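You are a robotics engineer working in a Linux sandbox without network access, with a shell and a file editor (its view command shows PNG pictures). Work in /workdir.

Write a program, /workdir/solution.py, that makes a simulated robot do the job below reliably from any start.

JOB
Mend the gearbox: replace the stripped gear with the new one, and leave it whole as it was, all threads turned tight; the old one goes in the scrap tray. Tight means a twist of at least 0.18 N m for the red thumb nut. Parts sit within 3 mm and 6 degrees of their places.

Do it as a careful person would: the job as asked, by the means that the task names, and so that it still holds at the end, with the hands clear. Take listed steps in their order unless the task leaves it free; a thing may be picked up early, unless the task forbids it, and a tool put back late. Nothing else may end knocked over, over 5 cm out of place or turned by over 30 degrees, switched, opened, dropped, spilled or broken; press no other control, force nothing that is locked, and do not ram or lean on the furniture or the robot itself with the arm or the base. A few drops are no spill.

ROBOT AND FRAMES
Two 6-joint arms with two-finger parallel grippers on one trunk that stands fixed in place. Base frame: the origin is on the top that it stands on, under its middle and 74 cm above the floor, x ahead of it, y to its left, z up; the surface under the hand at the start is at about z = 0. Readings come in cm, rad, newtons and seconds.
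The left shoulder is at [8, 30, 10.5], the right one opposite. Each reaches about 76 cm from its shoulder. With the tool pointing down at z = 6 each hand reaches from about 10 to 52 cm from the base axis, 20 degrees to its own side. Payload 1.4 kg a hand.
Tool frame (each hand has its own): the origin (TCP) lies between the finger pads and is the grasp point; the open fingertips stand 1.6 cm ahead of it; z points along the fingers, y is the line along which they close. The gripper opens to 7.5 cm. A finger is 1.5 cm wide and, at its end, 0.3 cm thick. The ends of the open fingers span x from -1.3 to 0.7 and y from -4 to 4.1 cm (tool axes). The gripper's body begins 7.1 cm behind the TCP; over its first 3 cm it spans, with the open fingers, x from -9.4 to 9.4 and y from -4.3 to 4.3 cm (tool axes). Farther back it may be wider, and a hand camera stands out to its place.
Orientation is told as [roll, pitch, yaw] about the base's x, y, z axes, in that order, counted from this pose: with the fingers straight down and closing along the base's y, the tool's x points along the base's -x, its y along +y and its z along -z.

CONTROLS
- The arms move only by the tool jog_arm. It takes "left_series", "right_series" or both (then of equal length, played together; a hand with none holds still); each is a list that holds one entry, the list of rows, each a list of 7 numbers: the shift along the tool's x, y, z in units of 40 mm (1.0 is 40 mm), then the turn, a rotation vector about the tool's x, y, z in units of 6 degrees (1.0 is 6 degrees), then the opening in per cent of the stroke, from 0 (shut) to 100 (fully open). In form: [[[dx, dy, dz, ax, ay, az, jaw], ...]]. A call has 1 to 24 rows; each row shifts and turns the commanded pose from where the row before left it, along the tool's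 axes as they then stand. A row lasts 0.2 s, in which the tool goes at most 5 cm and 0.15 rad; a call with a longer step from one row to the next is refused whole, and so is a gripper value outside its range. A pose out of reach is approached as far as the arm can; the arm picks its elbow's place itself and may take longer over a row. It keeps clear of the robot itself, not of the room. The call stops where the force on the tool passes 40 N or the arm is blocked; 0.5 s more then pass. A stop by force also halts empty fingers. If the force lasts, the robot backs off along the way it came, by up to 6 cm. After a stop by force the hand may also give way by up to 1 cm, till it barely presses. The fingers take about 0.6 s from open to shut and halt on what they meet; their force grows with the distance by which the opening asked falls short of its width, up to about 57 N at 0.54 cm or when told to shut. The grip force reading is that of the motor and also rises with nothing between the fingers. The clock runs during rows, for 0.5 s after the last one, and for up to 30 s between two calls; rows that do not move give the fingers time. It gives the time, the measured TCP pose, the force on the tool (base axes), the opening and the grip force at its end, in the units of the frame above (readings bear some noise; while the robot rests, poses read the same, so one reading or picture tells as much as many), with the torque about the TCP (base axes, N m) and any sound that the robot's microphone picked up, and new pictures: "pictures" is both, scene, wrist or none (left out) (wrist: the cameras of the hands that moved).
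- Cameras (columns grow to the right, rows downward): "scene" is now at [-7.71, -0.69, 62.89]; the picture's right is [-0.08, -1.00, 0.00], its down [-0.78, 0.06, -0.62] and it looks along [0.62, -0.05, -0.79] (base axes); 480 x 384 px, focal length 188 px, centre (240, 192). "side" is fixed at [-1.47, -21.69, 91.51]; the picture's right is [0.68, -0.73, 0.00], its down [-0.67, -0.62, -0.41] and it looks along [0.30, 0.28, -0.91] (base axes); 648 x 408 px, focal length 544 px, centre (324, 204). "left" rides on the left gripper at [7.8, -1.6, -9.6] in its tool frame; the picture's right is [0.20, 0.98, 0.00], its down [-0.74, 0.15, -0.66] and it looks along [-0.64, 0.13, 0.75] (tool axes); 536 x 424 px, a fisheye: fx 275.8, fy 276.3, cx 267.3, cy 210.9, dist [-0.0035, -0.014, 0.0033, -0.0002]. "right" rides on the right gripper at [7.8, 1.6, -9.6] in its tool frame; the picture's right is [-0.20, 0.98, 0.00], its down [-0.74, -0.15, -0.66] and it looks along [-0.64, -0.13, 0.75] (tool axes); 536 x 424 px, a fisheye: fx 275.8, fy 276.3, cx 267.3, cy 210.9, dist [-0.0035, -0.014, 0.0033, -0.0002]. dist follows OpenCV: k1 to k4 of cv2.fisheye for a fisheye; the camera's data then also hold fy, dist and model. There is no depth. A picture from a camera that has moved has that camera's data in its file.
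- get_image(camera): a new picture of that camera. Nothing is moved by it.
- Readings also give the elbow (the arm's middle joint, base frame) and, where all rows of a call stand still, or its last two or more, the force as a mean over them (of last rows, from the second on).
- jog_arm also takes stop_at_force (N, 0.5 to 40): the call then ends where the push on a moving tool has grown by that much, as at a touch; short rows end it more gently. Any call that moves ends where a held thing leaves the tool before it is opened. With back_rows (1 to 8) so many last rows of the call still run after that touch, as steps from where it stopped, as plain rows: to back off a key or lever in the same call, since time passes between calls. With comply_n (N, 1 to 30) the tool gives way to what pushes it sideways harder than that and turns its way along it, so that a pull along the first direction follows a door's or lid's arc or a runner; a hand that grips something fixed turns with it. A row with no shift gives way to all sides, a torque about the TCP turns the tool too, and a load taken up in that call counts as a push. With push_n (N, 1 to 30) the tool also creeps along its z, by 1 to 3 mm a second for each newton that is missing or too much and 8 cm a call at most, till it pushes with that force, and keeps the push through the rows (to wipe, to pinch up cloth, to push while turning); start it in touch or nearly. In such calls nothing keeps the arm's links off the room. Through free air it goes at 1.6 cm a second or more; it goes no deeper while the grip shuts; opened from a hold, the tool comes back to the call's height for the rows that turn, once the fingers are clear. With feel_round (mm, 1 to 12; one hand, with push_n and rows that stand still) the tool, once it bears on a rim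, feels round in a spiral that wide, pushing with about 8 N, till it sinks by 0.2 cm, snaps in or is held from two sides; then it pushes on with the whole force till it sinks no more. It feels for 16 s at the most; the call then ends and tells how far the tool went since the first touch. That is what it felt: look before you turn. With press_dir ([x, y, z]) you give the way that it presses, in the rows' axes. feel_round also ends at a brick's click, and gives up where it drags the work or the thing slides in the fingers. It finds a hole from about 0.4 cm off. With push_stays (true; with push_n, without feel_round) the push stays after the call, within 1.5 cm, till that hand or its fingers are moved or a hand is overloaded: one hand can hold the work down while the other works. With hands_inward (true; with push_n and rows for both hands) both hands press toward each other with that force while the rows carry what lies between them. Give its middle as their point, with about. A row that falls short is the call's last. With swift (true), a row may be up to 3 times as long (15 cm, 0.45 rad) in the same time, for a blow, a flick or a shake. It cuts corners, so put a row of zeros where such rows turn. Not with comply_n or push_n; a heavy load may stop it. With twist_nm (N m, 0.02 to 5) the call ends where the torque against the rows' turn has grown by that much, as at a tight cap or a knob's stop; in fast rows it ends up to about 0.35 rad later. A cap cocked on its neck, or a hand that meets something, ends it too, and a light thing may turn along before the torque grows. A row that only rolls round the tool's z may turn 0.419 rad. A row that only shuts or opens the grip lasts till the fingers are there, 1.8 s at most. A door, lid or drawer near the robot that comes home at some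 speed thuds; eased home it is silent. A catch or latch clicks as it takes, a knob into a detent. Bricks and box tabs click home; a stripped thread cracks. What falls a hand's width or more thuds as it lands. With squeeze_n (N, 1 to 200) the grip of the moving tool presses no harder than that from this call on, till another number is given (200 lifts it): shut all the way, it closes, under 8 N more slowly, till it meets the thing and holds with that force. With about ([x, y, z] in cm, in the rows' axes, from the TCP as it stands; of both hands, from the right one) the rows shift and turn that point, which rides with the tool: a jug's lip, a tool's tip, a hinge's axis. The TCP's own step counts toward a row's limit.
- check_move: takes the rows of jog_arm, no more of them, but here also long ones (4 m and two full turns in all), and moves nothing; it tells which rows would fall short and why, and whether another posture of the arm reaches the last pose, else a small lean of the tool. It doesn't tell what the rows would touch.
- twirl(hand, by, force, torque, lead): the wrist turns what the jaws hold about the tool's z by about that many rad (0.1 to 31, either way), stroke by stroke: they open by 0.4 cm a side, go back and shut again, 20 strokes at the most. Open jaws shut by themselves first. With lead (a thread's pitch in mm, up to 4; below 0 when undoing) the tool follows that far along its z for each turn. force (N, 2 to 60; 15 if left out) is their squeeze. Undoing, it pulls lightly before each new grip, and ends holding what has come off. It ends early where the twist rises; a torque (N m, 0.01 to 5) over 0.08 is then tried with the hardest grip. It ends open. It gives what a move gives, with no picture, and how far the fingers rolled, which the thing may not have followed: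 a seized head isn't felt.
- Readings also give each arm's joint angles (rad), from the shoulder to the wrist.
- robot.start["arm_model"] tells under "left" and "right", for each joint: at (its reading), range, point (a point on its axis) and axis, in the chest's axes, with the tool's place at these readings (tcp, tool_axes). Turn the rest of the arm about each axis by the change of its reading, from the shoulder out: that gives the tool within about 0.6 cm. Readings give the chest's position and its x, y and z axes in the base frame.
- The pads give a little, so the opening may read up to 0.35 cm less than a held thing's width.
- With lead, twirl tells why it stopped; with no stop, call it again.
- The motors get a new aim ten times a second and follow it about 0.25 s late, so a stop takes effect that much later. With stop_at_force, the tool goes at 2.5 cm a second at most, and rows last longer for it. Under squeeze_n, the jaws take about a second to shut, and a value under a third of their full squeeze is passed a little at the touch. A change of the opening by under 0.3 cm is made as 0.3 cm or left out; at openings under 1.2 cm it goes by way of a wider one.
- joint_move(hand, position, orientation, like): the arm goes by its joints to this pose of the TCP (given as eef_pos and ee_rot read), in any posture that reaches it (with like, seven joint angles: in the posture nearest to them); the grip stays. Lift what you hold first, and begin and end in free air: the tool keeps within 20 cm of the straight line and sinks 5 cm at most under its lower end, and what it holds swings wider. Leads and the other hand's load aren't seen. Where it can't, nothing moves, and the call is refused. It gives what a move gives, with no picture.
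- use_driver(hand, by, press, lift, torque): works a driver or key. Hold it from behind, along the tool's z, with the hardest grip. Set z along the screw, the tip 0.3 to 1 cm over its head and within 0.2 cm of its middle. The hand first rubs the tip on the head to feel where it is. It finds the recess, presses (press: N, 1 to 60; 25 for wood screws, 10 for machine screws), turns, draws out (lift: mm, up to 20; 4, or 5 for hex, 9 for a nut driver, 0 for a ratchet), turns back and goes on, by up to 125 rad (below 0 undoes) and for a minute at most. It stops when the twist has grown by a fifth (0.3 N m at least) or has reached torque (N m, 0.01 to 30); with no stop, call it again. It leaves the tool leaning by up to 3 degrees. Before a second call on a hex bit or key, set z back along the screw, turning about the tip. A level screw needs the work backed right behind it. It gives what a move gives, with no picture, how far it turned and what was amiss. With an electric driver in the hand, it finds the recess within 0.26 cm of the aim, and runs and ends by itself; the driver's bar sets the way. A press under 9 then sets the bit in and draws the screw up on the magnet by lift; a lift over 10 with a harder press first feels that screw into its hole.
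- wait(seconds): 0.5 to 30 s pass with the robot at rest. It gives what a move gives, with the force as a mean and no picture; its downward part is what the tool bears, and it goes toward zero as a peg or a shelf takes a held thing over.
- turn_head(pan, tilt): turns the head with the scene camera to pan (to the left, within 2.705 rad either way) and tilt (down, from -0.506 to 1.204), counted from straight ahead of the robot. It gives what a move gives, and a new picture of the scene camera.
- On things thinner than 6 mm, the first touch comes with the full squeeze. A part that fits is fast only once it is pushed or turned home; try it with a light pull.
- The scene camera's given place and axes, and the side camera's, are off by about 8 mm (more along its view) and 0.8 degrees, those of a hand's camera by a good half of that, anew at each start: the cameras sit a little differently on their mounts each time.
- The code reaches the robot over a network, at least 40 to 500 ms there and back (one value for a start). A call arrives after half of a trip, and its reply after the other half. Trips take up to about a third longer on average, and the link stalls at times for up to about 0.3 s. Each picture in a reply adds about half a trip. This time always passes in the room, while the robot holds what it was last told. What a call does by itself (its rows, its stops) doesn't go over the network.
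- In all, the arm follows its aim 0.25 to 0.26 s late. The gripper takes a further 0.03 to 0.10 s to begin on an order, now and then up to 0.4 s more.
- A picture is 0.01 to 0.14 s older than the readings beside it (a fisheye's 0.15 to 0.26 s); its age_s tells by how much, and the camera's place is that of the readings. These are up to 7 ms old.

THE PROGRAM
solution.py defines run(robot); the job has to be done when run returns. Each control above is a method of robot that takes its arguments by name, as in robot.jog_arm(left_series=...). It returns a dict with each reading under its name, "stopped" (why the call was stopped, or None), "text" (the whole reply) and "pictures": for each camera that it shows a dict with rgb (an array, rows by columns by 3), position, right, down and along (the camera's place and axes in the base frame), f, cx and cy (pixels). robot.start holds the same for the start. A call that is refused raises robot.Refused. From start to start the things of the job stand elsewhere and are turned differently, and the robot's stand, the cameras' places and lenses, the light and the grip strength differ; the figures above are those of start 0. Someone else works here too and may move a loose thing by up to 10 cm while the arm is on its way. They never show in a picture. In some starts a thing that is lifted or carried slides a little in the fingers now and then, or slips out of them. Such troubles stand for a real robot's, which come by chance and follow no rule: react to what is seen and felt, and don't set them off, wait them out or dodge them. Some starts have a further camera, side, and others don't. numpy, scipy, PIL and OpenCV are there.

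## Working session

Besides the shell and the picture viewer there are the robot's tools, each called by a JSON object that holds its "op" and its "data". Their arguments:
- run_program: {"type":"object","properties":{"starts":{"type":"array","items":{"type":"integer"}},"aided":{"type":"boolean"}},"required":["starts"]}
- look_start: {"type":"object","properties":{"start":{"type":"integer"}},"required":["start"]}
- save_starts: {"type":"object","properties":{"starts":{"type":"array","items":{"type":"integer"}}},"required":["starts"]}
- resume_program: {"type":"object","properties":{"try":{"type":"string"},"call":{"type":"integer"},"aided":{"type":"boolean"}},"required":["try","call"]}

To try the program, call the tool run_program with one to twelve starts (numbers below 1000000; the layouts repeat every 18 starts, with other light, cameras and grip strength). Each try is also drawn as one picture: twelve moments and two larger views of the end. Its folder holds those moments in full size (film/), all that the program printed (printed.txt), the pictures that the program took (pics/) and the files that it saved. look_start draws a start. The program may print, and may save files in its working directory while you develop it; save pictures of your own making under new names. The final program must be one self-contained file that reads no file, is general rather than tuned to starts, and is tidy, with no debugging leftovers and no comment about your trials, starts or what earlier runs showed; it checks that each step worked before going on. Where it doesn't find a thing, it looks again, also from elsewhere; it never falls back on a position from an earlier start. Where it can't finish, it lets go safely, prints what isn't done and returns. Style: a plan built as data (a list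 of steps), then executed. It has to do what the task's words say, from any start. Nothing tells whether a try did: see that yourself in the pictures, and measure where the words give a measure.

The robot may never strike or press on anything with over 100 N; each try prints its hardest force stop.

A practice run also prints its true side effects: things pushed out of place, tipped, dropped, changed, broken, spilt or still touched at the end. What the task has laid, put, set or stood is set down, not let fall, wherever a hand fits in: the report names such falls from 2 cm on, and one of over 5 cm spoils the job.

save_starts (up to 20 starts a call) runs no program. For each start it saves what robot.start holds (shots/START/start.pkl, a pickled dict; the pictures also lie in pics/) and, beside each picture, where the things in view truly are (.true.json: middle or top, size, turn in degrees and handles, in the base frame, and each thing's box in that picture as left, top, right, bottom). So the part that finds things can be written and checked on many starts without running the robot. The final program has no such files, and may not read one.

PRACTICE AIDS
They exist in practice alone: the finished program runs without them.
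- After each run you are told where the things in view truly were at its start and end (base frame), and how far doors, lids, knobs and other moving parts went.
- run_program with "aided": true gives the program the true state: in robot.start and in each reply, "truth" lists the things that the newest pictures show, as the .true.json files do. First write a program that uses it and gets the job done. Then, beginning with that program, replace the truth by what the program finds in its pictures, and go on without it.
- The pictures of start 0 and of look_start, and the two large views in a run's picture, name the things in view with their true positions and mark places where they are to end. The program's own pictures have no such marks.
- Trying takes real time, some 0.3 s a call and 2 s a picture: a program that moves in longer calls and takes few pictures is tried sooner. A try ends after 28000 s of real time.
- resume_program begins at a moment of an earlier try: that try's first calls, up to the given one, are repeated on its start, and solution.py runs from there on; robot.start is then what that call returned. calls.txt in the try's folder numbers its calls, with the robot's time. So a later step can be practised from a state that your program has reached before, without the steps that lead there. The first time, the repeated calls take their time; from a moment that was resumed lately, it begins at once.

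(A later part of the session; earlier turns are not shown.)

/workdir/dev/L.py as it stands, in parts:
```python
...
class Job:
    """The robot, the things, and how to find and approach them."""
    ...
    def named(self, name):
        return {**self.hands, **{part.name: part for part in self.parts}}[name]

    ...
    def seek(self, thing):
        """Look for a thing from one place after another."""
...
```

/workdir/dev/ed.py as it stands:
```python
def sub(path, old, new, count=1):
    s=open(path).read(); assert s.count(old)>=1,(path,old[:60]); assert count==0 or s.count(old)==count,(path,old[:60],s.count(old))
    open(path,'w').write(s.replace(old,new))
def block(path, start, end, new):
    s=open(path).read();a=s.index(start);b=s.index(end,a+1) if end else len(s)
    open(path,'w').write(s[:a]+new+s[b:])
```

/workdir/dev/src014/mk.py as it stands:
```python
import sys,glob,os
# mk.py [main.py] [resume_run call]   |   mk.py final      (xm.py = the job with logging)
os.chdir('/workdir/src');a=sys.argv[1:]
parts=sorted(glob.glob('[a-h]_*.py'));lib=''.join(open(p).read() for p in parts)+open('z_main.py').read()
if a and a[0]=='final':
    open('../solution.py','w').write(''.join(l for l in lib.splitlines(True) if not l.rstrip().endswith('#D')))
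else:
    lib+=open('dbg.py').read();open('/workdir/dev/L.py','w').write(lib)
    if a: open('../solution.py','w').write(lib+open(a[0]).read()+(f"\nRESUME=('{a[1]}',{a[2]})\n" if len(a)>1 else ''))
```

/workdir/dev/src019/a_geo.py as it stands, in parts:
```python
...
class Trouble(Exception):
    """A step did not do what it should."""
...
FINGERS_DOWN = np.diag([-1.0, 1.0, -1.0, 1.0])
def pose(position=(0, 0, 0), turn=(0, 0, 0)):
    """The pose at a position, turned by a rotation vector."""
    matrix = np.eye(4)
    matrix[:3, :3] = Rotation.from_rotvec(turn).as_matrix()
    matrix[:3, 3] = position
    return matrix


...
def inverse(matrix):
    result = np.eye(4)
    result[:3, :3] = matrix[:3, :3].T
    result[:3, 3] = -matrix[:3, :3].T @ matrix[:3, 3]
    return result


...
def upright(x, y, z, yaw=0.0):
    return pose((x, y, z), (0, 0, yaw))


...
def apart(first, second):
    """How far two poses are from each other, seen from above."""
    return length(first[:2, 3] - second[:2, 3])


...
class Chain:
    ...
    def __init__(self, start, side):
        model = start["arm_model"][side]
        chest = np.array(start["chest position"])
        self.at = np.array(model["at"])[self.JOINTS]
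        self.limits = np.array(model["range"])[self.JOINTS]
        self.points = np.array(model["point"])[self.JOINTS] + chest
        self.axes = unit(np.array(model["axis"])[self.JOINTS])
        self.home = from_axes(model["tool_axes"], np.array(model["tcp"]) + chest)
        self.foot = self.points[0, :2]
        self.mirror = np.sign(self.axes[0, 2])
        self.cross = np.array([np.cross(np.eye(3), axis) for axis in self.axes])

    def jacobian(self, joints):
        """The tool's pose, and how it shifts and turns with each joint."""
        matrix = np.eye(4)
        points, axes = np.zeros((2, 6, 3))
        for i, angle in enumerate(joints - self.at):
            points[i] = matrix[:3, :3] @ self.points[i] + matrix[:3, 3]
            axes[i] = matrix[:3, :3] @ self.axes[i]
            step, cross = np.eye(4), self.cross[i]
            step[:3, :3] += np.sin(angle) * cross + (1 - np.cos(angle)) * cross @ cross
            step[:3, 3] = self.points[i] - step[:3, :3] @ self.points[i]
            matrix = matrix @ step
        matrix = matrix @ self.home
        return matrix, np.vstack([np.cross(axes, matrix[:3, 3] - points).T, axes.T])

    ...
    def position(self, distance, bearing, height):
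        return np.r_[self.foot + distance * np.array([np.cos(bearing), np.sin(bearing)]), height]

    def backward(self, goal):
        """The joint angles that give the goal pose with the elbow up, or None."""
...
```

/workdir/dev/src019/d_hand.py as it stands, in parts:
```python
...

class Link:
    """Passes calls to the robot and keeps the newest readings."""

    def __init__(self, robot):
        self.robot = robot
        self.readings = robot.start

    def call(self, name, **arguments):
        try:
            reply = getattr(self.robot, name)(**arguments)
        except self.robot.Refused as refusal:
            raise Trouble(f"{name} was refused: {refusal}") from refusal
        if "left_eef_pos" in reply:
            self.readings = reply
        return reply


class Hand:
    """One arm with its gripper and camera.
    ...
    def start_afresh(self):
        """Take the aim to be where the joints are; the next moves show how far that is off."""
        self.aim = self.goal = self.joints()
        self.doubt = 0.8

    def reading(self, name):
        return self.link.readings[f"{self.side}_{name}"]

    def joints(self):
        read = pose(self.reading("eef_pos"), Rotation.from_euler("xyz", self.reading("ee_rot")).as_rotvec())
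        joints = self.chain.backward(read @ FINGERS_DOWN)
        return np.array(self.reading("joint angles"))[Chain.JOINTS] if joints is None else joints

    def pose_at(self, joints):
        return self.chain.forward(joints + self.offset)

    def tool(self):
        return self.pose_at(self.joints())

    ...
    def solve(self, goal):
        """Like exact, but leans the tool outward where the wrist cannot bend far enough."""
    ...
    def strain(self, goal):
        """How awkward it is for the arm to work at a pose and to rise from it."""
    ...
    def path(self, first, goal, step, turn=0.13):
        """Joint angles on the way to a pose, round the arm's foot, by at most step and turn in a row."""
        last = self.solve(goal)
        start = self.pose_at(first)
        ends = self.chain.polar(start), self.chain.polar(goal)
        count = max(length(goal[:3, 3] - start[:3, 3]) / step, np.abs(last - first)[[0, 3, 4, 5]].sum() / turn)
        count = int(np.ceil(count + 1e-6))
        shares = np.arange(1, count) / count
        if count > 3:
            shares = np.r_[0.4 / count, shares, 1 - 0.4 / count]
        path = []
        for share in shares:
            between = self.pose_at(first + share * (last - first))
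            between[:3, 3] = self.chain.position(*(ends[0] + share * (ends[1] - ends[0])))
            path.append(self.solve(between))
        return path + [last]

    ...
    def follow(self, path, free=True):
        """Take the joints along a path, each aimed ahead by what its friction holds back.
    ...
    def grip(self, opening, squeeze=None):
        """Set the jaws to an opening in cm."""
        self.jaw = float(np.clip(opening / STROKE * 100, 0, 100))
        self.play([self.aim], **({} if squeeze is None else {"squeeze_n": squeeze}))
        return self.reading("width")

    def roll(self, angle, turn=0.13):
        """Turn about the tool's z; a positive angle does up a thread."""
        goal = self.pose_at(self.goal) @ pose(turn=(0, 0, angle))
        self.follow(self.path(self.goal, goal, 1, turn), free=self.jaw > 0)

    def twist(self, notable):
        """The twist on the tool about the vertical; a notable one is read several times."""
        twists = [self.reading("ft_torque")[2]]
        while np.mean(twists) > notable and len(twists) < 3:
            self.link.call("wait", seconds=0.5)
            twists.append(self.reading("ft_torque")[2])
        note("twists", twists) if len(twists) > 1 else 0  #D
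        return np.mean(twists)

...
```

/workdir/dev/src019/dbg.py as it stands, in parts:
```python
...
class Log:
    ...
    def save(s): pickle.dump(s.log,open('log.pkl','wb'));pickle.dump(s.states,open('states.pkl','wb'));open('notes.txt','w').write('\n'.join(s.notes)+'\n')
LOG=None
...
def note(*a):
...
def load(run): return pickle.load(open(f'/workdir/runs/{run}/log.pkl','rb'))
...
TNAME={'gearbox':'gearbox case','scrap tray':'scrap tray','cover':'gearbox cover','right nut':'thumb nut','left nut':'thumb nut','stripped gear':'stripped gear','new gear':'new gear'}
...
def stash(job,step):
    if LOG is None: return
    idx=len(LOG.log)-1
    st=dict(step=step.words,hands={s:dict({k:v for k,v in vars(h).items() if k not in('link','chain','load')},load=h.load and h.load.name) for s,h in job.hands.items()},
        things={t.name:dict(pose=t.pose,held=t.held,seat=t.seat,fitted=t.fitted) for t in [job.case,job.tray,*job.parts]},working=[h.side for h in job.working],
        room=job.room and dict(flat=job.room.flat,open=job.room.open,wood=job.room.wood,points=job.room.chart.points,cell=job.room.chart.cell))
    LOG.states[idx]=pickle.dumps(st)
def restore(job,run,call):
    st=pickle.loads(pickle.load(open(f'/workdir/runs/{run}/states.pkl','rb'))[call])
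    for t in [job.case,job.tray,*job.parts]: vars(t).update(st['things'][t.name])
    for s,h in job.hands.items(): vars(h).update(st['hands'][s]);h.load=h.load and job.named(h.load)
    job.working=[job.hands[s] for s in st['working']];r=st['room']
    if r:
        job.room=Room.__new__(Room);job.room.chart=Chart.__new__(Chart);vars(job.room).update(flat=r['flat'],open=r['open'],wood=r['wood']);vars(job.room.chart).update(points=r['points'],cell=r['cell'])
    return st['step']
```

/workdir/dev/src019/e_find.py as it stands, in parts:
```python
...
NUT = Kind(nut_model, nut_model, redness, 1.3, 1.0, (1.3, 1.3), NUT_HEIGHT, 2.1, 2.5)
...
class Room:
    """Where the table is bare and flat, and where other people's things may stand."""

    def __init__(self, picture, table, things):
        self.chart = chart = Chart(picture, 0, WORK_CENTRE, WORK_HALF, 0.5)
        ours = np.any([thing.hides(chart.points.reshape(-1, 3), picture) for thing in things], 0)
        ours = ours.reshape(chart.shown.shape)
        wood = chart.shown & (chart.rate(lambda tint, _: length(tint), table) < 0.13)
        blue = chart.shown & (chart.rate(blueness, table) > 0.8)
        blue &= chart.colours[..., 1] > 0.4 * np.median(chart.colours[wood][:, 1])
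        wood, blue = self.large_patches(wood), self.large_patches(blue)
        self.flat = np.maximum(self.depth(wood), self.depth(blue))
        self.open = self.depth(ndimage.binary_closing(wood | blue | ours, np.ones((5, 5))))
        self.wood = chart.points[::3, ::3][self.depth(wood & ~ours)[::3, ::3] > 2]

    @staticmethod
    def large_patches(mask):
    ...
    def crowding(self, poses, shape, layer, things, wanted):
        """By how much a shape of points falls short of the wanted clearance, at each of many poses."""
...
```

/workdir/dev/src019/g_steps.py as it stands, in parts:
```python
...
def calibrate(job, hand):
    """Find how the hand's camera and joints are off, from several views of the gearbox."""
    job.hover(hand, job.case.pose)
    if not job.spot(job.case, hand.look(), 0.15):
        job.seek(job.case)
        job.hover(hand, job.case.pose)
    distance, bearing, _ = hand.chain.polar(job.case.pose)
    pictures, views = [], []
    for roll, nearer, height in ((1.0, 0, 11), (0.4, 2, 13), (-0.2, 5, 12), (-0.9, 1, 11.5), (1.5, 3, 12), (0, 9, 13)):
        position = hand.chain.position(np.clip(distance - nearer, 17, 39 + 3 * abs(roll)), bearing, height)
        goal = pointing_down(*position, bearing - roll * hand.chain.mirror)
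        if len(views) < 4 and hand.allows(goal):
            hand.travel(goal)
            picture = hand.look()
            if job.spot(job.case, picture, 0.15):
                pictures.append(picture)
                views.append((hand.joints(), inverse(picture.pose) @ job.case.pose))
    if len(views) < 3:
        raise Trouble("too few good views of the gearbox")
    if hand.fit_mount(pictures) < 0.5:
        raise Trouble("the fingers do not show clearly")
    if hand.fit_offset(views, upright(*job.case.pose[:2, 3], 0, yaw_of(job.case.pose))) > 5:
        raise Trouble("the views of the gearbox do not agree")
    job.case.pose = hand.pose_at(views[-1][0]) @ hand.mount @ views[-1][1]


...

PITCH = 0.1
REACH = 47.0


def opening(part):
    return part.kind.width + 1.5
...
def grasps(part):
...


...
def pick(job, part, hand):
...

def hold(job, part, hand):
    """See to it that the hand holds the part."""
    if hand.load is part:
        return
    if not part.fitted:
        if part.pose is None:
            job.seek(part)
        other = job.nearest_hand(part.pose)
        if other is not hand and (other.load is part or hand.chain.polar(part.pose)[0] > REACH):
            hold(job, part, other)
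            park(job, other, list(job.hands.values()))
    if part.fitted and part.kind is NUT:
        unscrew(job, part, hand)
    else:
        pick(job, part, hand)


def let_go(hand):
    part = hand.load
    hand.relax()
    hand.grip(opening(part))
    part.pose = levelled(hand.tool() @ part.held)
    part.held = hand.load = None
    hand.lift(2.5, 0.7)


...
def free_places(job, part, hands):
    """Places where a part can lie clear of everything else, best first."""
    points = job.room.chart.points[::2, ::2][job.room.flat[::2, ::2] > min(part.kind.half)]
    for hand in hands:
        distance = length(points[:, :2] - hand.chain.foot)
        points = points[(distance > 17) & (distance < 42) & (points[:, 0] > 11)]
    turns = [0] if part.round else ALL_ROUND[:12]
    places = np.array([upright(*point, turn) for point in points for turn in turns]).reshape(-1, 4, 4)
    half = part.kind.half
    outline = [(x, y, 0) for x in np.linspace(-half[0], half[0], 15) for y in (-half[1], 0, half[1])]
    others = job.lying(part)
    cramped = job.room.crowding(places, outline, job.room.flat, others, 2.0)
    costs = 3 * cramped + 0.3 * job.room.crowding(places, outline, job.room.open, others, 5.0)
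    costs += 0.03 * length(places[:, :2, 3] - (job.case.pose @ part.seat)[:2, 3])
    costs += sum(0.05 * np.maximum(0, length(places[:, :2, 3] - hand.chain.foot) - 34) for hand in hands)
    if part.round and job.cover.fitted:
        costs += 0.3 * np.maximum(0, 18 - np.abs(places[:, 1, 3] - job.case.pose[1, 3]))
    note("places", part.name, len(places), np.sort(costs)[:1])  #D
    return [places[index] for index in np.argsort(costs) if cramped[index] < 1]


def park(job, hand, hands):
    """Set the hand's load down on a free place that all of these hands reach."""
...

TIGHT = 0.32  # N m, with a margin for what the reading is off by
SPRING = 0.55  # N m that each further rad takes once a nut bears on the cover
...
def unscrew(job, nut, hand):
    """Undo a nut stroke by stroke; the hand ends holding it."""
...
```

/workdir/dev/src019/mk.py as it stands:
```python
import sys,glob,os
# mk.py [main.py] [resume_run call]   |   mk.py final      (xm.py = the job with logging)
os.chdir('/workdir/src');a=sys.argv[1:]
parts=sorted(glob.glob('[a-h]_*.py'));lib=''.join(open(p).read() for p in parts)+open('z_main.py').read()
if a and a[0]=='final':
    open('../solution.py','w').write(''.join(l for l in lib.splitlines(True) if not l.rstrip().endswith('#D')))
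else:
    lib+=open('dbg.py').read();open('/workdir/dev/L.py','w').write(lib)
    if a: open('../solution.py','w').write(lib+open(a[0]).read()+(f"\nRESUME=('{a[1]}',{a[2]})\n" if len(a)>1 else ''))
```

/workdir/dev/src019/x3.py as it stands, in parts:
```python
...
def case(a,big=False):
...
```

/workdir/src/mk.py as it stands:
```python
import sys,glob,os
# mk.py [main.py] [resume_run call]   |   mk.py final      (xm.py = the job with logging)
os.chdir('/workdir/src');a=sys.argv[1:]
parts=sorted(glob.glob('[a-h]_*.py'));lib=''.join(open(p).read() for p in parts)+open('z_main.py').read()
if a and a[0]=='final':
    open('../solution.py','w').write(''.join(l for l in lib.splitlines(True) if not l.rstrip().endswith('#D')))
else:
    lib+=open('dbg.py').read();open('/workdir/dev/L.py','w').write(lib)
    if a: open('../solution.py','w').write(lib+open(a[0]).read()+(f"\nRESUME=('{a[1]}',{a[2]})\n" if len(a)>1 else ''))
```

View /workdir/dev/v.png

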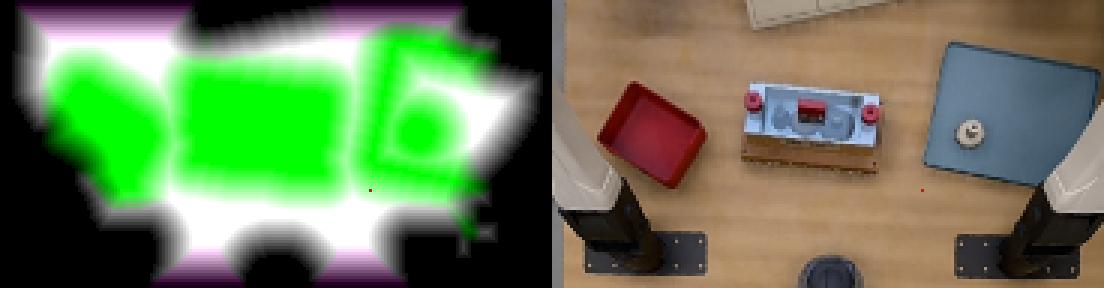

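```bash
cd /workdir; python3 - <<'EOF'
import sys;sys.path.insert(0,'dev')
from ed import *
p='src/a_geo.py'
sub(p,'''        self.cross = np.array([np.cross(np.eye(3), axis) for axis in self.axes])
''','''        self.cross = np.array([np.cross(np.eye(3), axis) for axis in self.axes])
        self.shift = np.zeros(3)

    def relocate(self, shift):
        """Reckon from now on as if the whole arm stood that much further."""
        self.shift += shift
        self.points += shift
        self.home[:3, 3] += shift
''')
sub(p,'''        self.foot = self.points[0, :2]
''','')
sub(p,'''    def jacobian(self, joints):''','''    @property
    def foot(self):
        return self.points[0, :2]

    def jacobian(self, joints):''')
p='src/d_hand.py'
sub(p,'''        read = pose(self.reading("eef_pos"), Rotation.from_euler("xyz", self.reading("ee_rot")).as_rotvec())
        joints = self.chain.backward(read @ FINGERS_DOWN)
''','''        turn = Rotation.from_euler("xyz", self.reading("ee_rot")).as_rotvec()
        joints = self.chain.backward(pose(self.chain.shift + self.reading("eef_pos"), turn) @ FINGERS_DOWN)
''')
p='src/e_find.py'
sub(p,'''    """Where the table is bare and flat, and where other people's things may stand."""

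    def __init__(self, picture, table, things):
''','''    """Where the table is bare and flat, and where other people's things may stand.

    The landmark is where the first of the things lies on this chart.
    """

    def __init__(self, picture, table, things):
        self.landmark = things[0].pose
''')
p='src/g_steps.py'
sub(p,'''    job.case.pose = hand.pose_at(views[-1][0]) @ hand.mount @ views[-1][1]
''','''    seen = hand.pose_at(views[-1][0]) @ hand.mount @ views[-1][1]
    if apart(seen, job.room.landmark) < 4.5:
        hand.chain.relocate([*(job.room.landmark - seen)[:2, 3], 0])
    job.case.pose = hand.pose_at(views[-1][0]) @ hand.mount @ views[-1][1]
''')
sub(p,'''"""Find how the hand's camera and joints are off, from several views of the gearbox."""''','''"""From several views of the gearbox, find how the hand's camera and joints are off, and tie it to the chart."""''')
sub(p,'''    costs = 3 * cramped + 0.3 * job.room.crowding(places, outline, job.room.open, others, 5.0)
''','''    costs = 3 * cramped + 0.3 * job.room.crowding(places, outline, job.room.open, others, 5.0)
    costs += 0.1 * job.room.crowding(places, outline, job.room.flat, others, 4.0)
''')
sub(p,"PITCH = 0.1\nREACH = 47.0\n\n\n","")
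sub(p,"TIGHT = 0.32 ","PITCH = 0.1\nTIGHT = 0.32 ")
block(p,'def hold(job','def let_go','''def awkwardness(hand, part):
    return min(hand.strain(part.pose @ grasp) for grasp in grasps(part))


def hold(job, part, hand):
    """See to it that the hand holds the part; the other hand passes on what this one cannot reach."""
    if hand.load is part:
        return
    if not part.fitted:
        if part.pose is None:
            job.seek(part)
        other = next(other for other in job.hands.values() if other is not hand)
        if other.load is part or awkwardness(hand, part) > awkwardness(other, part) + 20:
            hold(job, part, other)
            park(job, other, [hand, other])
    if part.fitted and part.kind is NUT:
        unscrew(job, part, hand)
    else:
        pick(job, part, hand)


''')
p='src/dbg.py'
sub(p,"load=h.load and h.load.name) for s,h","load=h.load and h.load.name,shift=h.chain.shift.copy()) for s,h")
sub(p,"h.load=h.load and job.named(h.load)\n","h.load=h.load and job.named(h.load);h.chain.relocate(vars(h).get('shift',0*h.chain.shift))\n")
sub(p,"cell=job.room.chart.cell))","cell=job.room.chart.cell,landmark=job.room.landmark))")
sub(p,"wood=r['wood'])","wood=r['wood'],landmark=r.get('landmark'))")
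EOF
python3 src/mk.py; cat dev/t1.py; cd dev; python3 - <<'EOF'
from L import *
Lg=load('019_start11')
class R: start=Lg[0][2];Refused=Exception
job=Job(R);h=job.hands['right'];np.set_printoptions(precision=0,suppress=True)
for th in (job.nuts[0],job.new,job.cover):
    out=[]
    for d in (14,17,20,40,44,46,48,50,52,55):
        th.pose=upright(*h.chain.position(d,.8,0),-1.5);out.append(awkwardness(h,th))
    print(th.name,np.array(out))
for d in (40,42,44,46,48): print(d,round(min(h.strain(upright(*h.chain.position(d,.8,5.7))@g) for g in grasps(job.nuts[0]))),end=' | ')
EOF
```

```text
from L import *
import L as M,time
M.note=lambda *a:None
class R:
    class Refused(Exception): pass
    def get_image(s,camera): return s.start
ims=[]
for s in range(18):
    r=R();r.start=pickle.load(open(f'../shots/{s}/start.pkl','rb'));j=Job(r);survey(j);t0=time.time()
    ch=j.room.chart;im=cv2.resize(np.uint8(np.clip(ch.colours,0,255)),None,fx=2,fy=2)
    px=lambda P:np.int32(((P[...,:2]-ch.points[0,0,:2])/ch.cell*2)[...,::-1])
    o=f'{s}:'
    for part in (*j.nuts,j.cover):
        h=j.nearest_hand(j.where(part));F=free_places(j,part,[h])
        if not F: o+=' NONE';continue
        part.pose=F[0];part.fitted=False;a,b=part.kind.half
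        cv2.polylines(im,[px(apply(F[0],[[a,b,0],[-a,b,0],[-a,-b,0],[a,-b,0]]))],True,(0,255,0) if h.side=='right' else (255,255,0),1)
        o+=f' {h.side[0]}{len(F)}'
    print(o,round(time.time()-t0,1),end=' | ');ims.append(im[::-1,::-1])
sheet(ims,4)
right nut [ 0.  0.  0.  0.  0.  0.  0.  1.  6. 18.]
new gear [ 0.  0.  0.  0.  0.  0.  0.  2.  6. 24.]
cover [ 0.  0.  0.  0.  0.  1.  6. 21. 32. 44.]
40 0 | 42 0 | 44 0 | 46 2 | 48 4 | 
```

```bash
cd /workdir; python3 - <<'EOF'
import sys;sys.path.insert(0,'dev')
from ed import *
sub('src/g_steps.py',"awkwardness(other, part) + 20","awkwardness(other, part) + 8")
p='src/d_hand.py'
sub(p,'''        count = int(np.ceil(count + 1e-6))
        shares = np.arange(1, count) / count
        if count > 3:
            shares = np.r_[0.4 / count, shares, 1 - 0.4 / count]
        path = []
        for share in shares:
''','''        path = []
        for share in shares(count)[:-1]:
''')
sub(p,'''class Link:''','''def shares(steps):
    """How much of a move is done after each of about so many steps; a long move starts and ends gently."""
    count = int(np.ceil(steps + 1e-6))
    gently = [0.4, count - 0.4] if count > 3 else []
    return np.sort([*range(1, count + 1), *gently]) / count


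class Link:''')
block(p,'    def roll(self','    def twist(self','''    def roll(self, angle, turn=0.13):
        """Turn about the vertical through the load, or else the TCP; a positive angle does up a thread."""
        start = self.pose_at(self.goal)
        pivot = pose((start if self.load is None else start @ self.load.held)[:3, 3])
        turns = [upright(0, 0, 0, -share * angle) for share in shares(abs(angle) / turn)]
        self.follow([self.solve(pivot @ some @ inverse(pivot) @ start) for some in turns], free=self.jaw > 0)

''')
EOF
cat > src/xd.py <<'EOF'
# harness: let carried parts fall once per step, at a random point of the carry
import random
travel0=Hand.travel;DONE=set();RNG=random.Random()
def travel(self,goal):
    step=[n for n in LOG.notes if '==' in n][-1].split('==')[1]
    if self.load is not None and step not in DONE:
        route=self.route(goal)
        if len(route)>6:
            DONE.add(step)
            if RNG.random()<P_DROP:
                k=RNG.randrange(1,len(route)-2);self.follow(route[:k]);name=self.load.name;at=(self.tool()@self.load.held)[:3,3]
                self.grip(self.load.kind.width+.6);self.grip(0);self.link.call('wait',seconds=1.0)
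                T=[t for t in LOG.log[-1][2].get('truth') or [] if TNAME[name] in t['name'] and 'centre' in t]
                note('DROP',name,at,[(t['centre'],t['tilt']) for t in T]);self.start_afresh();raise Trouble('dropped by the harness')
    return travel0(self,goal)
Hand.travel=travel;P_DROP=.75
run0=run
def run(robot):
    r=Log(robot);RNG.seed(int(r.start['pictures']['scene']['rgb'].sum()))
    try: run0(r)
    finally: r.save()
EOF
python3 src/mk.py xd.py; cd dev; python3 t1.py
```

```text
0: r481 l413 l63 0.3 | 1: r414 l568 r99 0.3 | 2: r518 l486 r159 0.3 | 3: r303 l567 r84 0.2 | 4: r415 l446 r8 0.3 | 5: r489 l565 l533 0.4 | 6: r618 l499 r287 0.4 | 7: r503 l380 r69 0.4 | 8: r615 l621 r898 0.5 | 9: r515 l475 r239 0.4 | 10: r413 l416 r286 0.3 | 11: r558 l561 l189 0.4 | 12: r555 l532 r663 0.4 | 13: r529 l701 r1131 0.5 | 14: r386 l516 r47 0.3 | 15: r624 l524 r236 0.5 | 16: r664 l650 r713 0.5 | 17: r438 l484 r17 0.3 | 
```

View /workdir/dev/v.png

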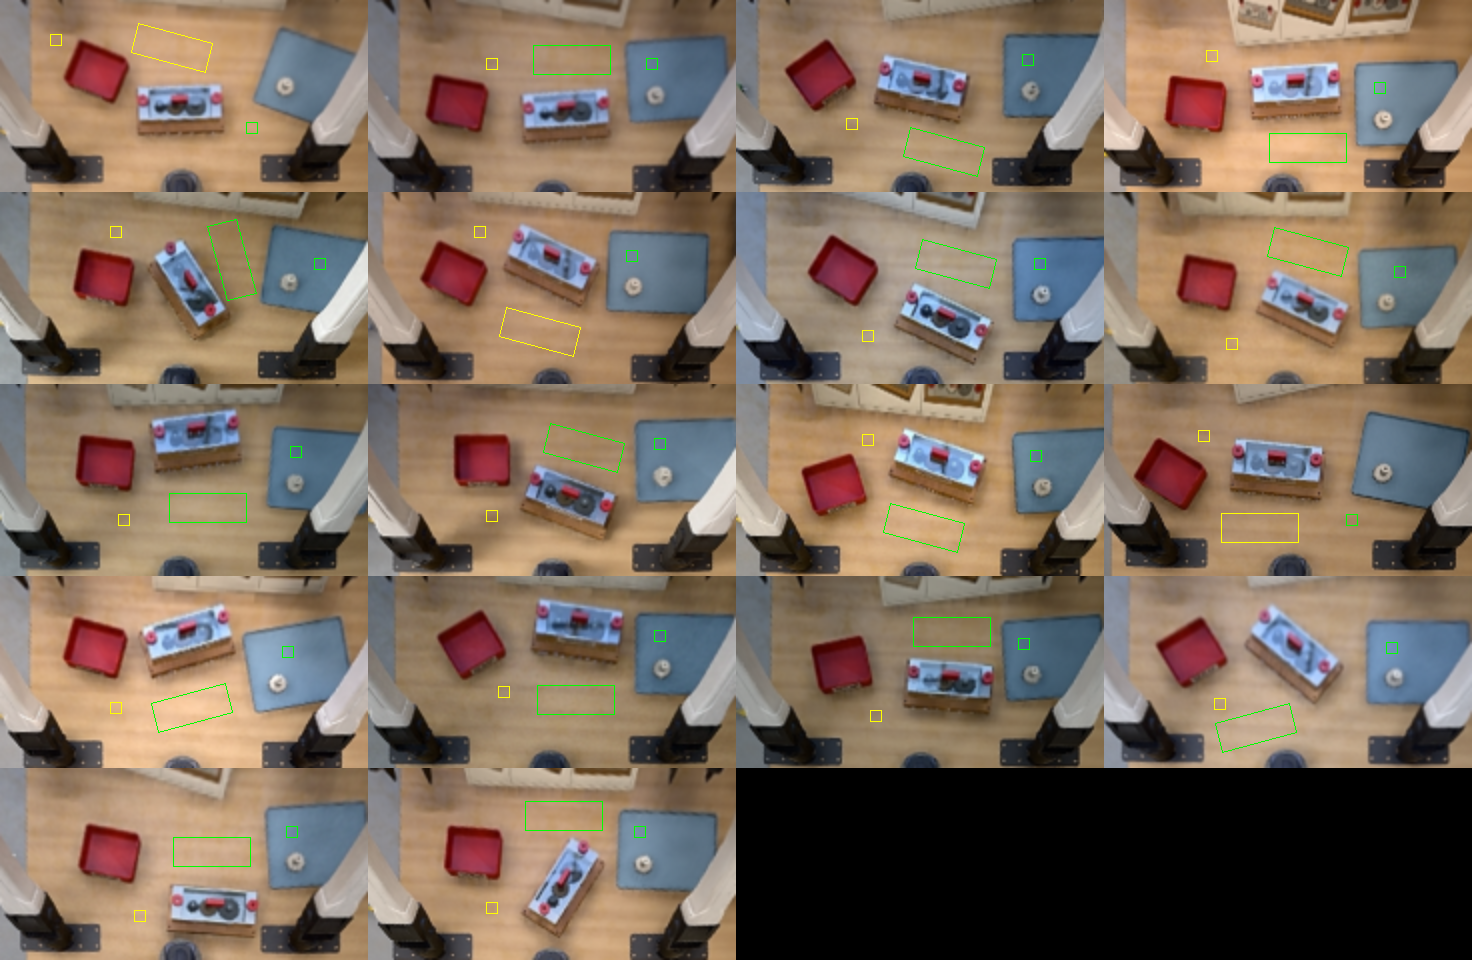

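```bash
cd /workdir; sed -i 's/if cramped\[index\] < 1\]/if cramped[index] < 2]/' src/g_steps.py; python3 src/mk.py xd.py
```

```text
(no output)
```

{"op": "run_program", "data": {"starts": [1,4,6,9], "aided": true}}

```text
start 1: the program ran to its end; ended at 739 s after 453 calls; force stops 0; side effects: none; picture: runs/020_start1/film.png
truly, at the start (base frame, cm): gearbox case middle [21.0, -3.2, 3.2], turned -86.0 degrees; small gear middle [20.7, 1.6, 3.9], turned -86.0 degrees; large gear middle [21.3, -6.9, 3.9], turned -86.0 degrees; new gear middle [26.2, -25.4, 1.6], turned -78.0 degrees; gearbox cover middle [21.0, -3.2, 6.4], turned -86.0 degrees; red thumb nut middle [20.5, 5.2, 6.4], turned -86.0 degrees; red thumb nut middle [21.6, -11.6, 6.4], turned -86.0 degrees; stripped gear middle [21.1, -2.0, 3.9], turned -78.0 degrees; scrap tray top [24.0, 23.1, 0.4], turned -101.0 degrees; blue spares tray middle [30.6, -31.1, 0.5], turned -86.0 degrees; scrap tray middle [24.0, 23.1, 1.6], turned -101.0 degrees; green plug middle [26.0, 43.2, 0.7], turned 180.0 degrees; blue plug middle [20.7, 43.4, 0.7], turned -180.0 degrees; yellow plug middle [15.5, 43.2, 0.7], turned 180.0 degrees; gearbox leaflet middle [56.4, 1.7, 13.3], turned -99.0 degrees; shirt basket middle [34.0, -63.2, 4.0], turned 180.0 degrees
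truly, at the end (base frame, cm): gearbox case middle [21.1, -3.1, 3.2], turned -87.0 degrees; small gear middle [20.8, 1.6, 3.9], turned -87.0 degrees; large gear middle [21.3, -6.8, 3.9], turned -87.0 degrees; new gear middle [36.7, -9.9, 1.7], turned -127.0 degrees; gearbox cover middle [36.2, -4.5, 1.2], turned -90.0 degrees; red thumb nut middle [36.2, 15.2, 0.7], turned -75.0 degrees; red thumb nut middle [35.4, -24.6, 1.1], turned -104.0 degrees; stripped gear middle [24.1, 23.4, 1.6], turned 11.0 degrees; scrap tray top [24.0, 23.1, 0.4], turned -101.0 degrees; blue spares tray middle [30.6, -31.1, 0.5], turned -86.0 degrees; scrap tray middle [24.0, 23.1, 1.6], turned -101.0 degrees; green plug middle [26.0, 43.2, 0.7], turned 180.0 degrees; blue plug middle [20.7, 43.4, 0.7], turned -180.0 degrees; yellow plug middle [15.5, 43.2, 0.7], turned 180.0 degrees; teal club t-shirt middle [33.1, -64.2, 3.9], its own corners (two of the hem, then the upper outer ends) [[41.2, -64.7, 0.6], [33.6, -66.5, 0.5], [31.5, -54.4, 0.5], [39.2, -71.5, 0.7]], the middle of its top edge [23.9, -58.9, 0.6], 17% lying open; shirt basket middle [34.0, -63.2, 4.0], turned 180.0 degrees
undo the right nut - dropped by the harness
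undo the left nut - dropped by the harness
lift the cover off - the right hand was stopped in row 11 (right hand): the held thing left the tool; the commanded pose is now the measured one
lift the cover off - dropped by the harness
find the stripped gear - the stripped gear does not show
fit the new gear - dropped by the harness
fit the new gear - the new gear is not where it was
fit the new gear - the fingers closed to 0.0 cm on the new gear
fit the new gear - the new gear is not where it was
fit the new gear - the new gear is not where it was
fit the new gear - the new gear is not where it was
fit the new gear - the fingers closed to 0.0 cm on the new gear
fit the new gear - the new gear is not where it was
Stopped: the new gear is not where it was. Not done: fit the new gear; fit the cover; screw the right nut on tight; screw the left nut on tight; take the hands clear.

start 4: the program ran to its end; ended at 1638 s after 906 calls; force stops 0; side effects: none; picture: runs/020_start4/film.png
truly, at the start (base frame, cm): gearbox case middle [23.7, -2.3, 3.2], turned -147.0 degrees; small gear middle [27.7, 0.4, 3.9], turned -147.0 degrees; large gear middle [20.6, -4.3, 3.9], turned -147.0 degrees; new gear middle [26.6, -27.4, 1.6], turned -91.0 degrees; gearbox cover middle [23.7, -2.3, 6.4], turned -147.0 degrees; red thumb nut middle [30.7, 2.4, 6.4], turned -147.0 degrees; red thumb nut middle [16.7, -6.9, 6.4], turned -147.0 degrees; stripped gear middle [24.8, -1.7, 3.9], turned -138.0 degrees; scrap tray top [26.4, 18.9, 0.4], turned -100.0 degrees; blue spares tray middle [29.6, -33.9, 0.5], turned -99.0 degrees; scrap tray middle [26.4, 18.9, 1.6], turned -100.0 degrees; green plug middle [26.0, 43.2, 0.7], turned 180.0 degrees; gearbox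 leaflet middle [55.0, -9.9, 13.3], turned -96.0 degrees; blue plug middle [20.7, 43.4, 0.7], turned -180.0 degrees; shirt basket middle [34.0, -63.2, 4.0], turned 180.0 degrees; teal club t-shirt middle [33.1, -64.2, 3.9], its own corners (two of the hem, then the upper outer ends) [[41.2, -64.7, 0.6], [33.6, -66.5, 0.5], [31.5, -54.4, 0.5], [39.2, -71.5, 0.7]], the middle of its top edge [23.9, -58.9, 0.6], 17% lying open
truly, at the end (base frame, cm): gearbox case middle [23.7, -2.4, 3.2], turned -146.0 degrees; small gear middle [27.7, 0.3, 3.9], turned -146.0 degrees; large gear middle [20.7, -4.4, 3.9], turned -146.0 degrees; new gear middle [24.7, -1.7, 3.9], turned -56.0 degrees; gearbox cover middle [23.7, -2.3, 6.4], turned -146.0 degrees; red thumb nut middle [40.1, 16.5, 0.7], turned -33.0 degrees; red thumb nut middle [16.8, -7.1, 6.4], turned -132.0 degrees; stripped gear middle [26.7, 18.9, 1.6], turned -108.0 degrees; scrap tray top [26.4, 18.9, 0.4], turned -100.0 degrees; blue spares tray middle [29.6, -33.9, 0.5], turned -99.0 degrees; scrap tray middle [26.4, 18.9, 1.6], turned -100.0 degrees; green plug middle [26.0, 43.2, 0.7], turned 180.0 degrees; blue plug middle [20.7, 43.4, 0.7], turned -180.0 degrees; teal club t-shirt middle [33.1, -64.2, 3.9], its own corners (two of the hem, then the upper outer ends) [[41.2, -64.7, 0.6], [33.6, -66.5, 0.5], [31.5, -54.4, 0.5], [39.2, -71.5, 0.7]], the middle of its top edge [23.9, -58.9, 0.6], 17% lying open; shirt basket middle [34.0, -63.2, 4.0], turned 180.0 degrees; gearbox leaflet middle [57.0, -10.6, 13.3], turned -100.0 degrees
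undo the right nut - dropped by the harness
undo the left nut - dropped by the harness
lift the cover off - dropped by the harness
put the stripped gear in the scrap tray - dropped by the harness
fit the new gear - dropped by the harness
fit the cover - dropped by the harness
screw the right nut on tight - dropped by the harness
screw the left nut on tight - dropped by the harness
screw the left nut on tight - the left nut has not taken the thread
screw the left nut on tight - the left nut has not taken the thread
screw the left nut on tight - the left nut has not taken the thread
screw the left nut on tight - the left nut has not taken the thread
screw the left nut on tight - the left nut has not taken the thread
screw the left nut on tight - the left nut has not taken the thread
screw the left nut on tight - the left nut has not taken the thread
Stopped: the left nut has not taken the thread. Not done: screw the left nut on tight; take the hands clear.

start 6: the program ran to its end; ended at 1151 s after 655 calls; force stops 0; side effects: none; picture: runs/020_start6/film.png
truly, at the start (base frame, cm): gearbox case middle [15.8, -5.4, 3.2], turned -116.0 degrees; small gear middle [17.9, -1.1, 3.9], turned -116.0 degrees; large gear middle [14.2, -8.8, 3.9], turned -116.0 degrees; new gear middle [22.9, -28.9, 1.6], turned -81.0 degrees; gearbox cover middle [15.8, -5.4, 6.4], turned -116.0 degrees; red thumb nut middle [19.4, 2.1, 6.4], turned -116.0 degrees; red thumb nut middle [12.1, -13.0, 6.4], turned -116.0 degrees; stripped gear middle [16.4, -4.4, 3.9], turned -108.0 degrees; scrap tray top [28.4, 18.7, 0.4], turned -122.0 degrees; blue spares tray middle [27.0, -34.9, 0.5], turned -89.0 degrees; scrap tray middle [28.4, 18.7, 1.6], turned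 -122.0 degrees; green plug middle [26.0, 43.2, 0.7], turned 180.0 degrees; blue plug middle [20.7, 43.4, 0.7], turned -180.0 degrees; gearbox leaflet middle [54.1, 4.6, 13.3], turned -105.0 degrees; yellow plug middle [15.5, 43.2, 0.7], turned 180.0 degrees; shirt basket middle [34.0, -63.2, 4.0], turned 180.0 degrees
truly, at the end (base frame, cm): gearbox case middle [15.8, -5.4, 3.2], turned -116.0 degrees; small gear middle [17.9, -1.1, 3.9], turned -116.0 degrees; large gear middle [14.2, -8.8, 3.9], turned -116.0 degrees; new gear middle [16.3, -4.4, 3.9], turned -26.0 degrees; gearbox cover middle [15.8, -5.5, 6.4], turned -116.0 degrees; red thumb nut middle [13.6, 13.7, 0.7], turned -155.0 degrees; red thumb nut middle [31.7, -29.8, 1.1], turned 76.0 degrees; stripped gear middle [28.7, 19.0, 1.6], turned -70.0 degrees; scrap tray top [28.4, 18.7, 0.4], turned -122.0 degrees; blue spares tray middle [27.0, -34.9, 0.5], turned -89.0 degrees; scrap tray middle [28.4, 18.7, 1.6], turned -122.0 degrees; green plug middle [26.0, 43.2, 0.7], turned 180.0 degrees; blue plug middle [20.7, 43.4, 0.7], turned -180.0 degrees; yellow plug middle [15.5, 43.2, 0.7], turned 180.0 degrees; teal club t-shirt middle [33.1, -64.2, 3.9], its own corners (two of the hem, then the upper outer ends) [[41.2, -64.7, 0.6], [33.6, -66.5, 0.5], [31.5, -54.4, 0.5], [39.2, -71.5, 0.7]], the middle of its top edge [23.9, -58.9, 0.6], 17% lying open; shirt basket middle [34.0, -63.2, 4.0], turned 180.0 degrees
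undo the right nut - dropped by the harness
put the stripped gear in the scrap tray - dropped by the harness
fit the new gear - dropped by the harness
fit the cover - dropped by the harness
screw the right nut on tight - dropped by the harness
screw the right nut on tight - the right nut has not taken the thread
screw the right nut on tight - the right nut has not taken the thread
screw the right nut on tight - the right nut has not taken the thread
screw the right nut on tight - the right nut has not taken the thread
screw the right nut on tight - the right nut has not taken the thread
screw the right nut on tight - the right nut has not taken the thread
screw the right nut on tight - the right nut has not taken the thread
Stopped: the right nut has not taken the thread. Not done: screw the right nut on tight; screw the left nut on tight; take the hands clear.

start 9: the program ran to its end; ended at 1694 s after 866 calls; force stops 2, the hardest at 42 N; side effects: none; picture: runs/020_start9/film.png
truly, at the start (base frame, cm): gearbox case middle [19.2, -4.1, 3.2], turned -111.0 degrees; small gear middle [20.9, 0.4, 3.9], turned -111.0 degrees; large gear middle [17.9, -7.6, 3.9], turned -111.0 degrees; new gear middle [25.8, -27.3, 1.6], turned -81.0 degrees; gearbox cover middle [19.2, -4.1, 6.4], turned -111.0 degrees; red thumb nut middle [22.2, 3.8, 6.4], turned -111.0 degrees; red thumb nut middle [16.2, -11.9, 6.4], turned -111.0 degrees; stripped gear middle [19.7, -3.0, 3.9], turned -103.0 degrees; scrap tray top [29.2, 16.9, 0.4], turned -90.0 degrees; blue spares tray middle [29.9, -33.2, 0.5], turned -89.0 degrees; scrap tray middle [29.2, 16.9, 1.6], turned -90.0 degrees; green plug middle [26.0, 43.2, 0.7], turned 180.0 degrees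; blue plug middle [20.7, 43.4, 0.7], turned -180.0 degrees; yellow plug middle [15.5, 43.2, 0.7], turned 180.0 degrees; gearbox leaflet middle [57.2, 0.3, 13.3], turned -93.0 degrees; shirt basket middle [34.0, -63.2, 4.0], turned 180.0 degrees
truly, at the end (base frame, cm): gearbox case middle [19.0, -4.1, 3.2], turned -110.0 degrees; small gear middle [20.7, 0.4, 3.9], turned -111.0 degrees; large gear middle [17.7, -7.5, 3.9], turned -110.0 degrees; new gear middle [19.4, -3.0, 3.9], turned -21.0 degrees; gearbox cover middle [19.0, -4.1, 6.3], turned -110.0 degrees; red thumb nut middle [21.9, 3.8, 6.4], turned -126.0 degrees; red thumb nut middle [16.0, -11.9, 6.4], turned 41.0 degrees; stripped gear middle [29.3, 16.9, 1.6], turned 156.0 degrees; scrap tray top [29.2, 16.9, 0.4], turned -90.0 degrees; blue spares tray middle [29.9, -33.2, 0.5], turned -89.0 degrees; scrap tray middle [29.2, 16.9, 1.6], turned -90.0 degrees; green plug middle [26.0, 43.2, 0.7], turned 180.0 degrees; blue plug middle [20.7, 43.4, 0.7], turned -180.0 degrees; yellow plug middle [15.5, 43.2, 0.7], turned 180.0 degrees; teal club t-shirt middle [33.1, -64.2, 3.9], its own corners (two of the hem, then the upper outer ends) [[41.2, -64.7, 0.6], [33.6, -66.5, 0.5], [31.5, -54.4, 0.5], [39.2, -71.5, 0.7]], the middle of its top edge [23.9, -58.9, 0.6], 17% lying open; shirt basket middle [34.0, -63.2, 4.0], turned 180.0 degrees
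undo the right nut - dropped by the harness
lift the cover off - dropped by the harness
put the stripped gear in the scrap tray - dropped by the harness
fit the new gear - dropped by the harness
fit the cover - dropped by the harness
fit the cover - the right hand was stopped in row 9 (right hand): the force on the tool passed its limit at 41 N (the readings are from after the stop); the commanded pose is now the measured one
fit the cover - the right hand was stopped in row 3 (right hand): the force on the tool passed its limit at 42 N (the readings are from after the stop); the commanded pose is now the measured one
screw the right nut on tight - the right nut is not where it was
screw the right nut on tight - dropped by the harness
screw the left nut on tight - dropped by the harness
The gearbox is mended.
```

```bash
cd /workdir; grep -H DROP runs/020_start*/notes.txt | sed 's/runs.020_//;s/.notes.txt//' | cut -c1-150; cd dev; python3 t13.py 020 | cut -c1-200; grep -h "fit stripped" ../runs/020_start1/notes.txt | head -4 | cut -c1-140; awk -F'[][]' '$2>=400 && $2<=470' ../runs/020_start9/notes.txt | grep -v settle | cut -c1-140 | head -40
```

```text
start1:[132] DROP right nut [23.09 -13.05 8.66] [[[20.50 5.20 6.40] 0] [[24.10 -12.40 6.40] 0]]
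start1:[245] DROP left nut [35.00 15.27 6.57] [[[35.80 15.70 0.70] 0] [[35.40 -24.60 1.10] 0]]
start1:[297] DROP cover [34.94 -4.98 7.13] [[[36.00 -4.50 1.20] 0]]
start1:[381] DROP new gear [24.29 -9.57 8.55] [[[36.70 -9.90 1.70] 180]]
start4:[144] DROP right nut [30.97 -21.46 8.84] [[[30.70 2.30 6.40] 0] [[33.60 -32.80 1.10] 0]]
start4:[267] DROP left nut [31.20 3.15 8.87] [[[46.50 13.40 0.70] 180] [[31.90 -35.00 1.10] 0]]
start4:[314] DROP cover [34.07 -12.15 5.09] [[[33.90 -12.80 1.20] 0]]
start4:[359] DROP stripped gear [27.22 6.08 8.32] [[[19.80 9.70 1.20] 0]]
start4:[417] DROP new gear [29.28 -19.24 8.32] [[[29.00 -19.60 2.00] 8]]
start4:[468] DROP cover [33.98 -12.19 6.15] [[[33.90 -12.90 1.20] 0]]
start4:[522] DROP right nut [32.06 -32.63 8.89] [[[40.10 16.50 0.70] 180] [[31.80 -33.50 1.10] 0]]
start4:[705] DROP left nut [40.03 17.37 2.72] [[[40.10 16.50 0.70] 180] [[16.80 -7.10 6.40] 0]]
start6:[125] DROP right nut [28.05 -21.91 8.52] [[[19.40 2.10 6.40] 0] [[27.70 -19.60 0.70] 0]]
start6:[282] DROP stripped gear [21.99 -0.22 8.34] [[[21.40 0.20 6.40] 0]]
start6:[329] DROP new gear [23.06 -28.93 4.05] [[[22.90 -28.90 1.60] 0]]
start6:[378] DROP cover [31.96 -10.02 4.25] [[[31.70 -9.40 1.20] 0]]
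start6:[428] DROP right nut [21.63 -16.03 8.98] [[[13.60 13.70 0.70] 0] [[23.90 -15.70 0.70] 180]]
start9:[132] DROP right nut [25.88 -15.60 8.78] [[[22.10 3.70 6.40] 0] [[25.60 -15.60 0.70] 0]]
start9:[273] DROP cover [31.06 -5.48 8.59] [[[30.90 -5.50 1.20] 0]]
start9:[322] DROP stripped gear [28.50 12.17 8.16] [[[26.60 13.10 1.60] 0]]
start9:[370] DROP new gear [27.08 -19.38 8.19] [[[26.30 -22.20 2.00] 11]]
start9:[431] DROP cover [25.06 -4.01 8.26] [[[27.80 -4.50 2.40] 21]]
start9:[524] DROP right nut [25.41 -26.90 4.27] [[[16.70 15.00 0.70] 0] [[25.30 -27.00 1.10] 0]]
start9:[697] DROP left nut [17.19 15.41 7.79] [[[16.70 15.10 0.70] 0] [[16.00 -11.90 6.40] 0]]
1 278 cover row 11 of 11 from [21. -3.  8.] at [21. -3. 11.] -> ([21.1, -3.2, 6.4], -87.0, 0) case ([21.1, -3.1], -87.0)
[329] fit stripped gear 83 0.57 [19.88 -2.54 2.43 0.01 -1.04 -87.23] e[-1.32 -0.54 -0.27]
[329] fit stripped gear 36 0.31 [20.16 -4.43 2.70 -2.68 0.46 92.77] e[-1.04 -2.43 -0.00]
[335] fit stripped gear 87 0.63 [19.91 -2.52 2.49 0.30 -1.32 -87.07] e[-1.29 -0.52 -0.21]
[335] fit stripped gear 25 0.22 [19.67 -5.24 1.57 -0.43 -0.70 92.92] e[-1.53 -3.24 -1.13]
[401] watch new gear [65/0.80 65/0.80 65/0.80] [-0.02 0.00 0.00 0.11 -0.01 0.00] e[0.37 0.04 -0.02] tilt1
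[401] line up 0.03 e[0.37 0.04 -0.02] tilt1 e[0.33 0.09 0.01] y0
[407] peck 0 [-0.01 -0.02 -0.69] [0.00 0.00] [0.60 -0.10 0.60]
[408] press -0.14 [0.40 0.10 6.60]
[413] fit new gear 84 0.78 [19.73 -2.96 2.67 -0.37 0.15 -110.71] e[0.33 0.04 -0.03]
[413] fit new gear 85 0.80 [19.73 -2.96 2.67 -0.35 0.21 -110.77] e[0.33 0.04 -0.03]
[413] seated new gear [0.00 0.01 -0.07 0.08 -0.02 -0.02]
[413] == fit the cover
[415] choose right [35.02 -7.01 2.55] 75.00 0.40 -0.60
[418] fit cover 88 1.00 [35.20 -7.25 0.08 -0.22 -0.74 -105.03] e[0.40 -0.15 0.08] y-0
[418] fit cover 88 1.00 [35.20 -7.25 0.08 -0.19 -0.75 -105.02] e[0.40 -0.15 0.08] y-0
[421] fit cover 87 0.97 [35.17 -7.06 -0.06 0.72 -1.70 -105.37] e[0.37 0.04 -0.06] y-0
[421] fit cover 86 0.95 [35.17 -7.06 -0.06 0.74 -1.69 -105.37] e[0.37 0.04 -0.06] y-0
[427] choose right [19.32 -4.04 7.66] 69.25 0.11 -0.13
[431] DROP cover [25.06 -4.01 8.26] [[[27.80 -4.50 2.40] 21]]
[431] TROUBLE dropped by the harness
[431] == fit the cover
[435] choose right [25.03 -4.02 2.45] 71.31 0.27 -0.30
[438] fit cover 0 0.00 [25.03 -4.02 0.00 -0.00 -0.00 -108.69] e[-2.77 0.48 0.00] y2 tilt21
[438] fit cover 74 0.63 [23.92 -4.46 -0.97 0.83 -1.77 -111.05] e[-3.88 0.04 -0.97] y-0 tilt21
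[441] fit cover 74 0.63 [24.10 -4.78 -3.02 2.56 -4.21 -110.91] e[-3.70 -0.28 -3.02] y0 tilt21
[441] fit cover 73 0.61 [23.95 -5.09 -3.00 2.19 -3.35 -110.72] e[-3.85 -0.59 -3.00] y0 tilt21
[442] STOP right stopped in row 9 (right hand): the force on the tool passed its limit 
[442] TROUBLE the right hand was stopped in row 9 (right hand): the force on the tool passed its limit at 41 N (the readings are from after 
[442] == fit the cover
[444] choose right [24.04 -4.96 -0.78] 69.17 0.25 -0.26
[447] fit cover 74 0.63 [23.90 -5.50 -3.23 1.18 -2.05 -110.88] e[-3.90 -1.00 -3.23] y0 tilt21
[447] fit cover 74 0.63 [23.86 -5.61 -3.28 1.13 -1.85 -110.94] e[-3.94 -1.11 -3.28] y0 tilt21
[450] fit cover 73 0.61 [23.80 -6.07 -4.10 2.55 -3.92 -111.04] e[-4.00 -1.57 -4.10] y-0 tilt21
[450] fit cover 72 0.58 [23.65 -6.45 -4.14 2.54 -3.84 -111.06] e[-4.15 -1.95 -4.14] y-0 tilt21
[451] STOP right stopped in row 3 (right hand): the force on the tool passed its limit 
[451] TROUBLE the right hand was stopped in row 3 (right hand): the force on the tool passed its limit at 42 N (the readings are from after 
[451] == fit the cover
[453] choose right [23.72 -6.27 -1.84] 69.09 0.26 -0.27
[456] fit cover 70 0.53 [23.49 -6.76 -3.53 1.22 -1.37 -110.85] e[-4.31 -2.26 -3.53] y0 tilt21
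[456] fit cover 69 0.50 [23.49 -6.78 -3.57 1.18 -1.29 -110.84] e[-4.31 -2.28 -3.57] y0 tilt21
[456] fit cover 56 1.00 [28.21 -4.24 0.66 -15.08 20.13 -110.11] e[0.41 0.26 0.66] y-1 tilt21
[456] fit cover 23 0.21 [17.95 12.08 -0.12 -12.11 0.83 -147.62] e[-9.85 16.58 -0.12] y-37 tilt21
[456] fit cover 34 0.52 [27.77 3.41 6.20 -2.29 -4.45 178.83] e[-0.03 7.91 6.20] y-70 tilt21
[456] fit cover 55 0.26 [31.71 9.25 1.19 -5.48 -3.69 175.77] e[3.91 13.75 1.19] y-73 tilt21
```

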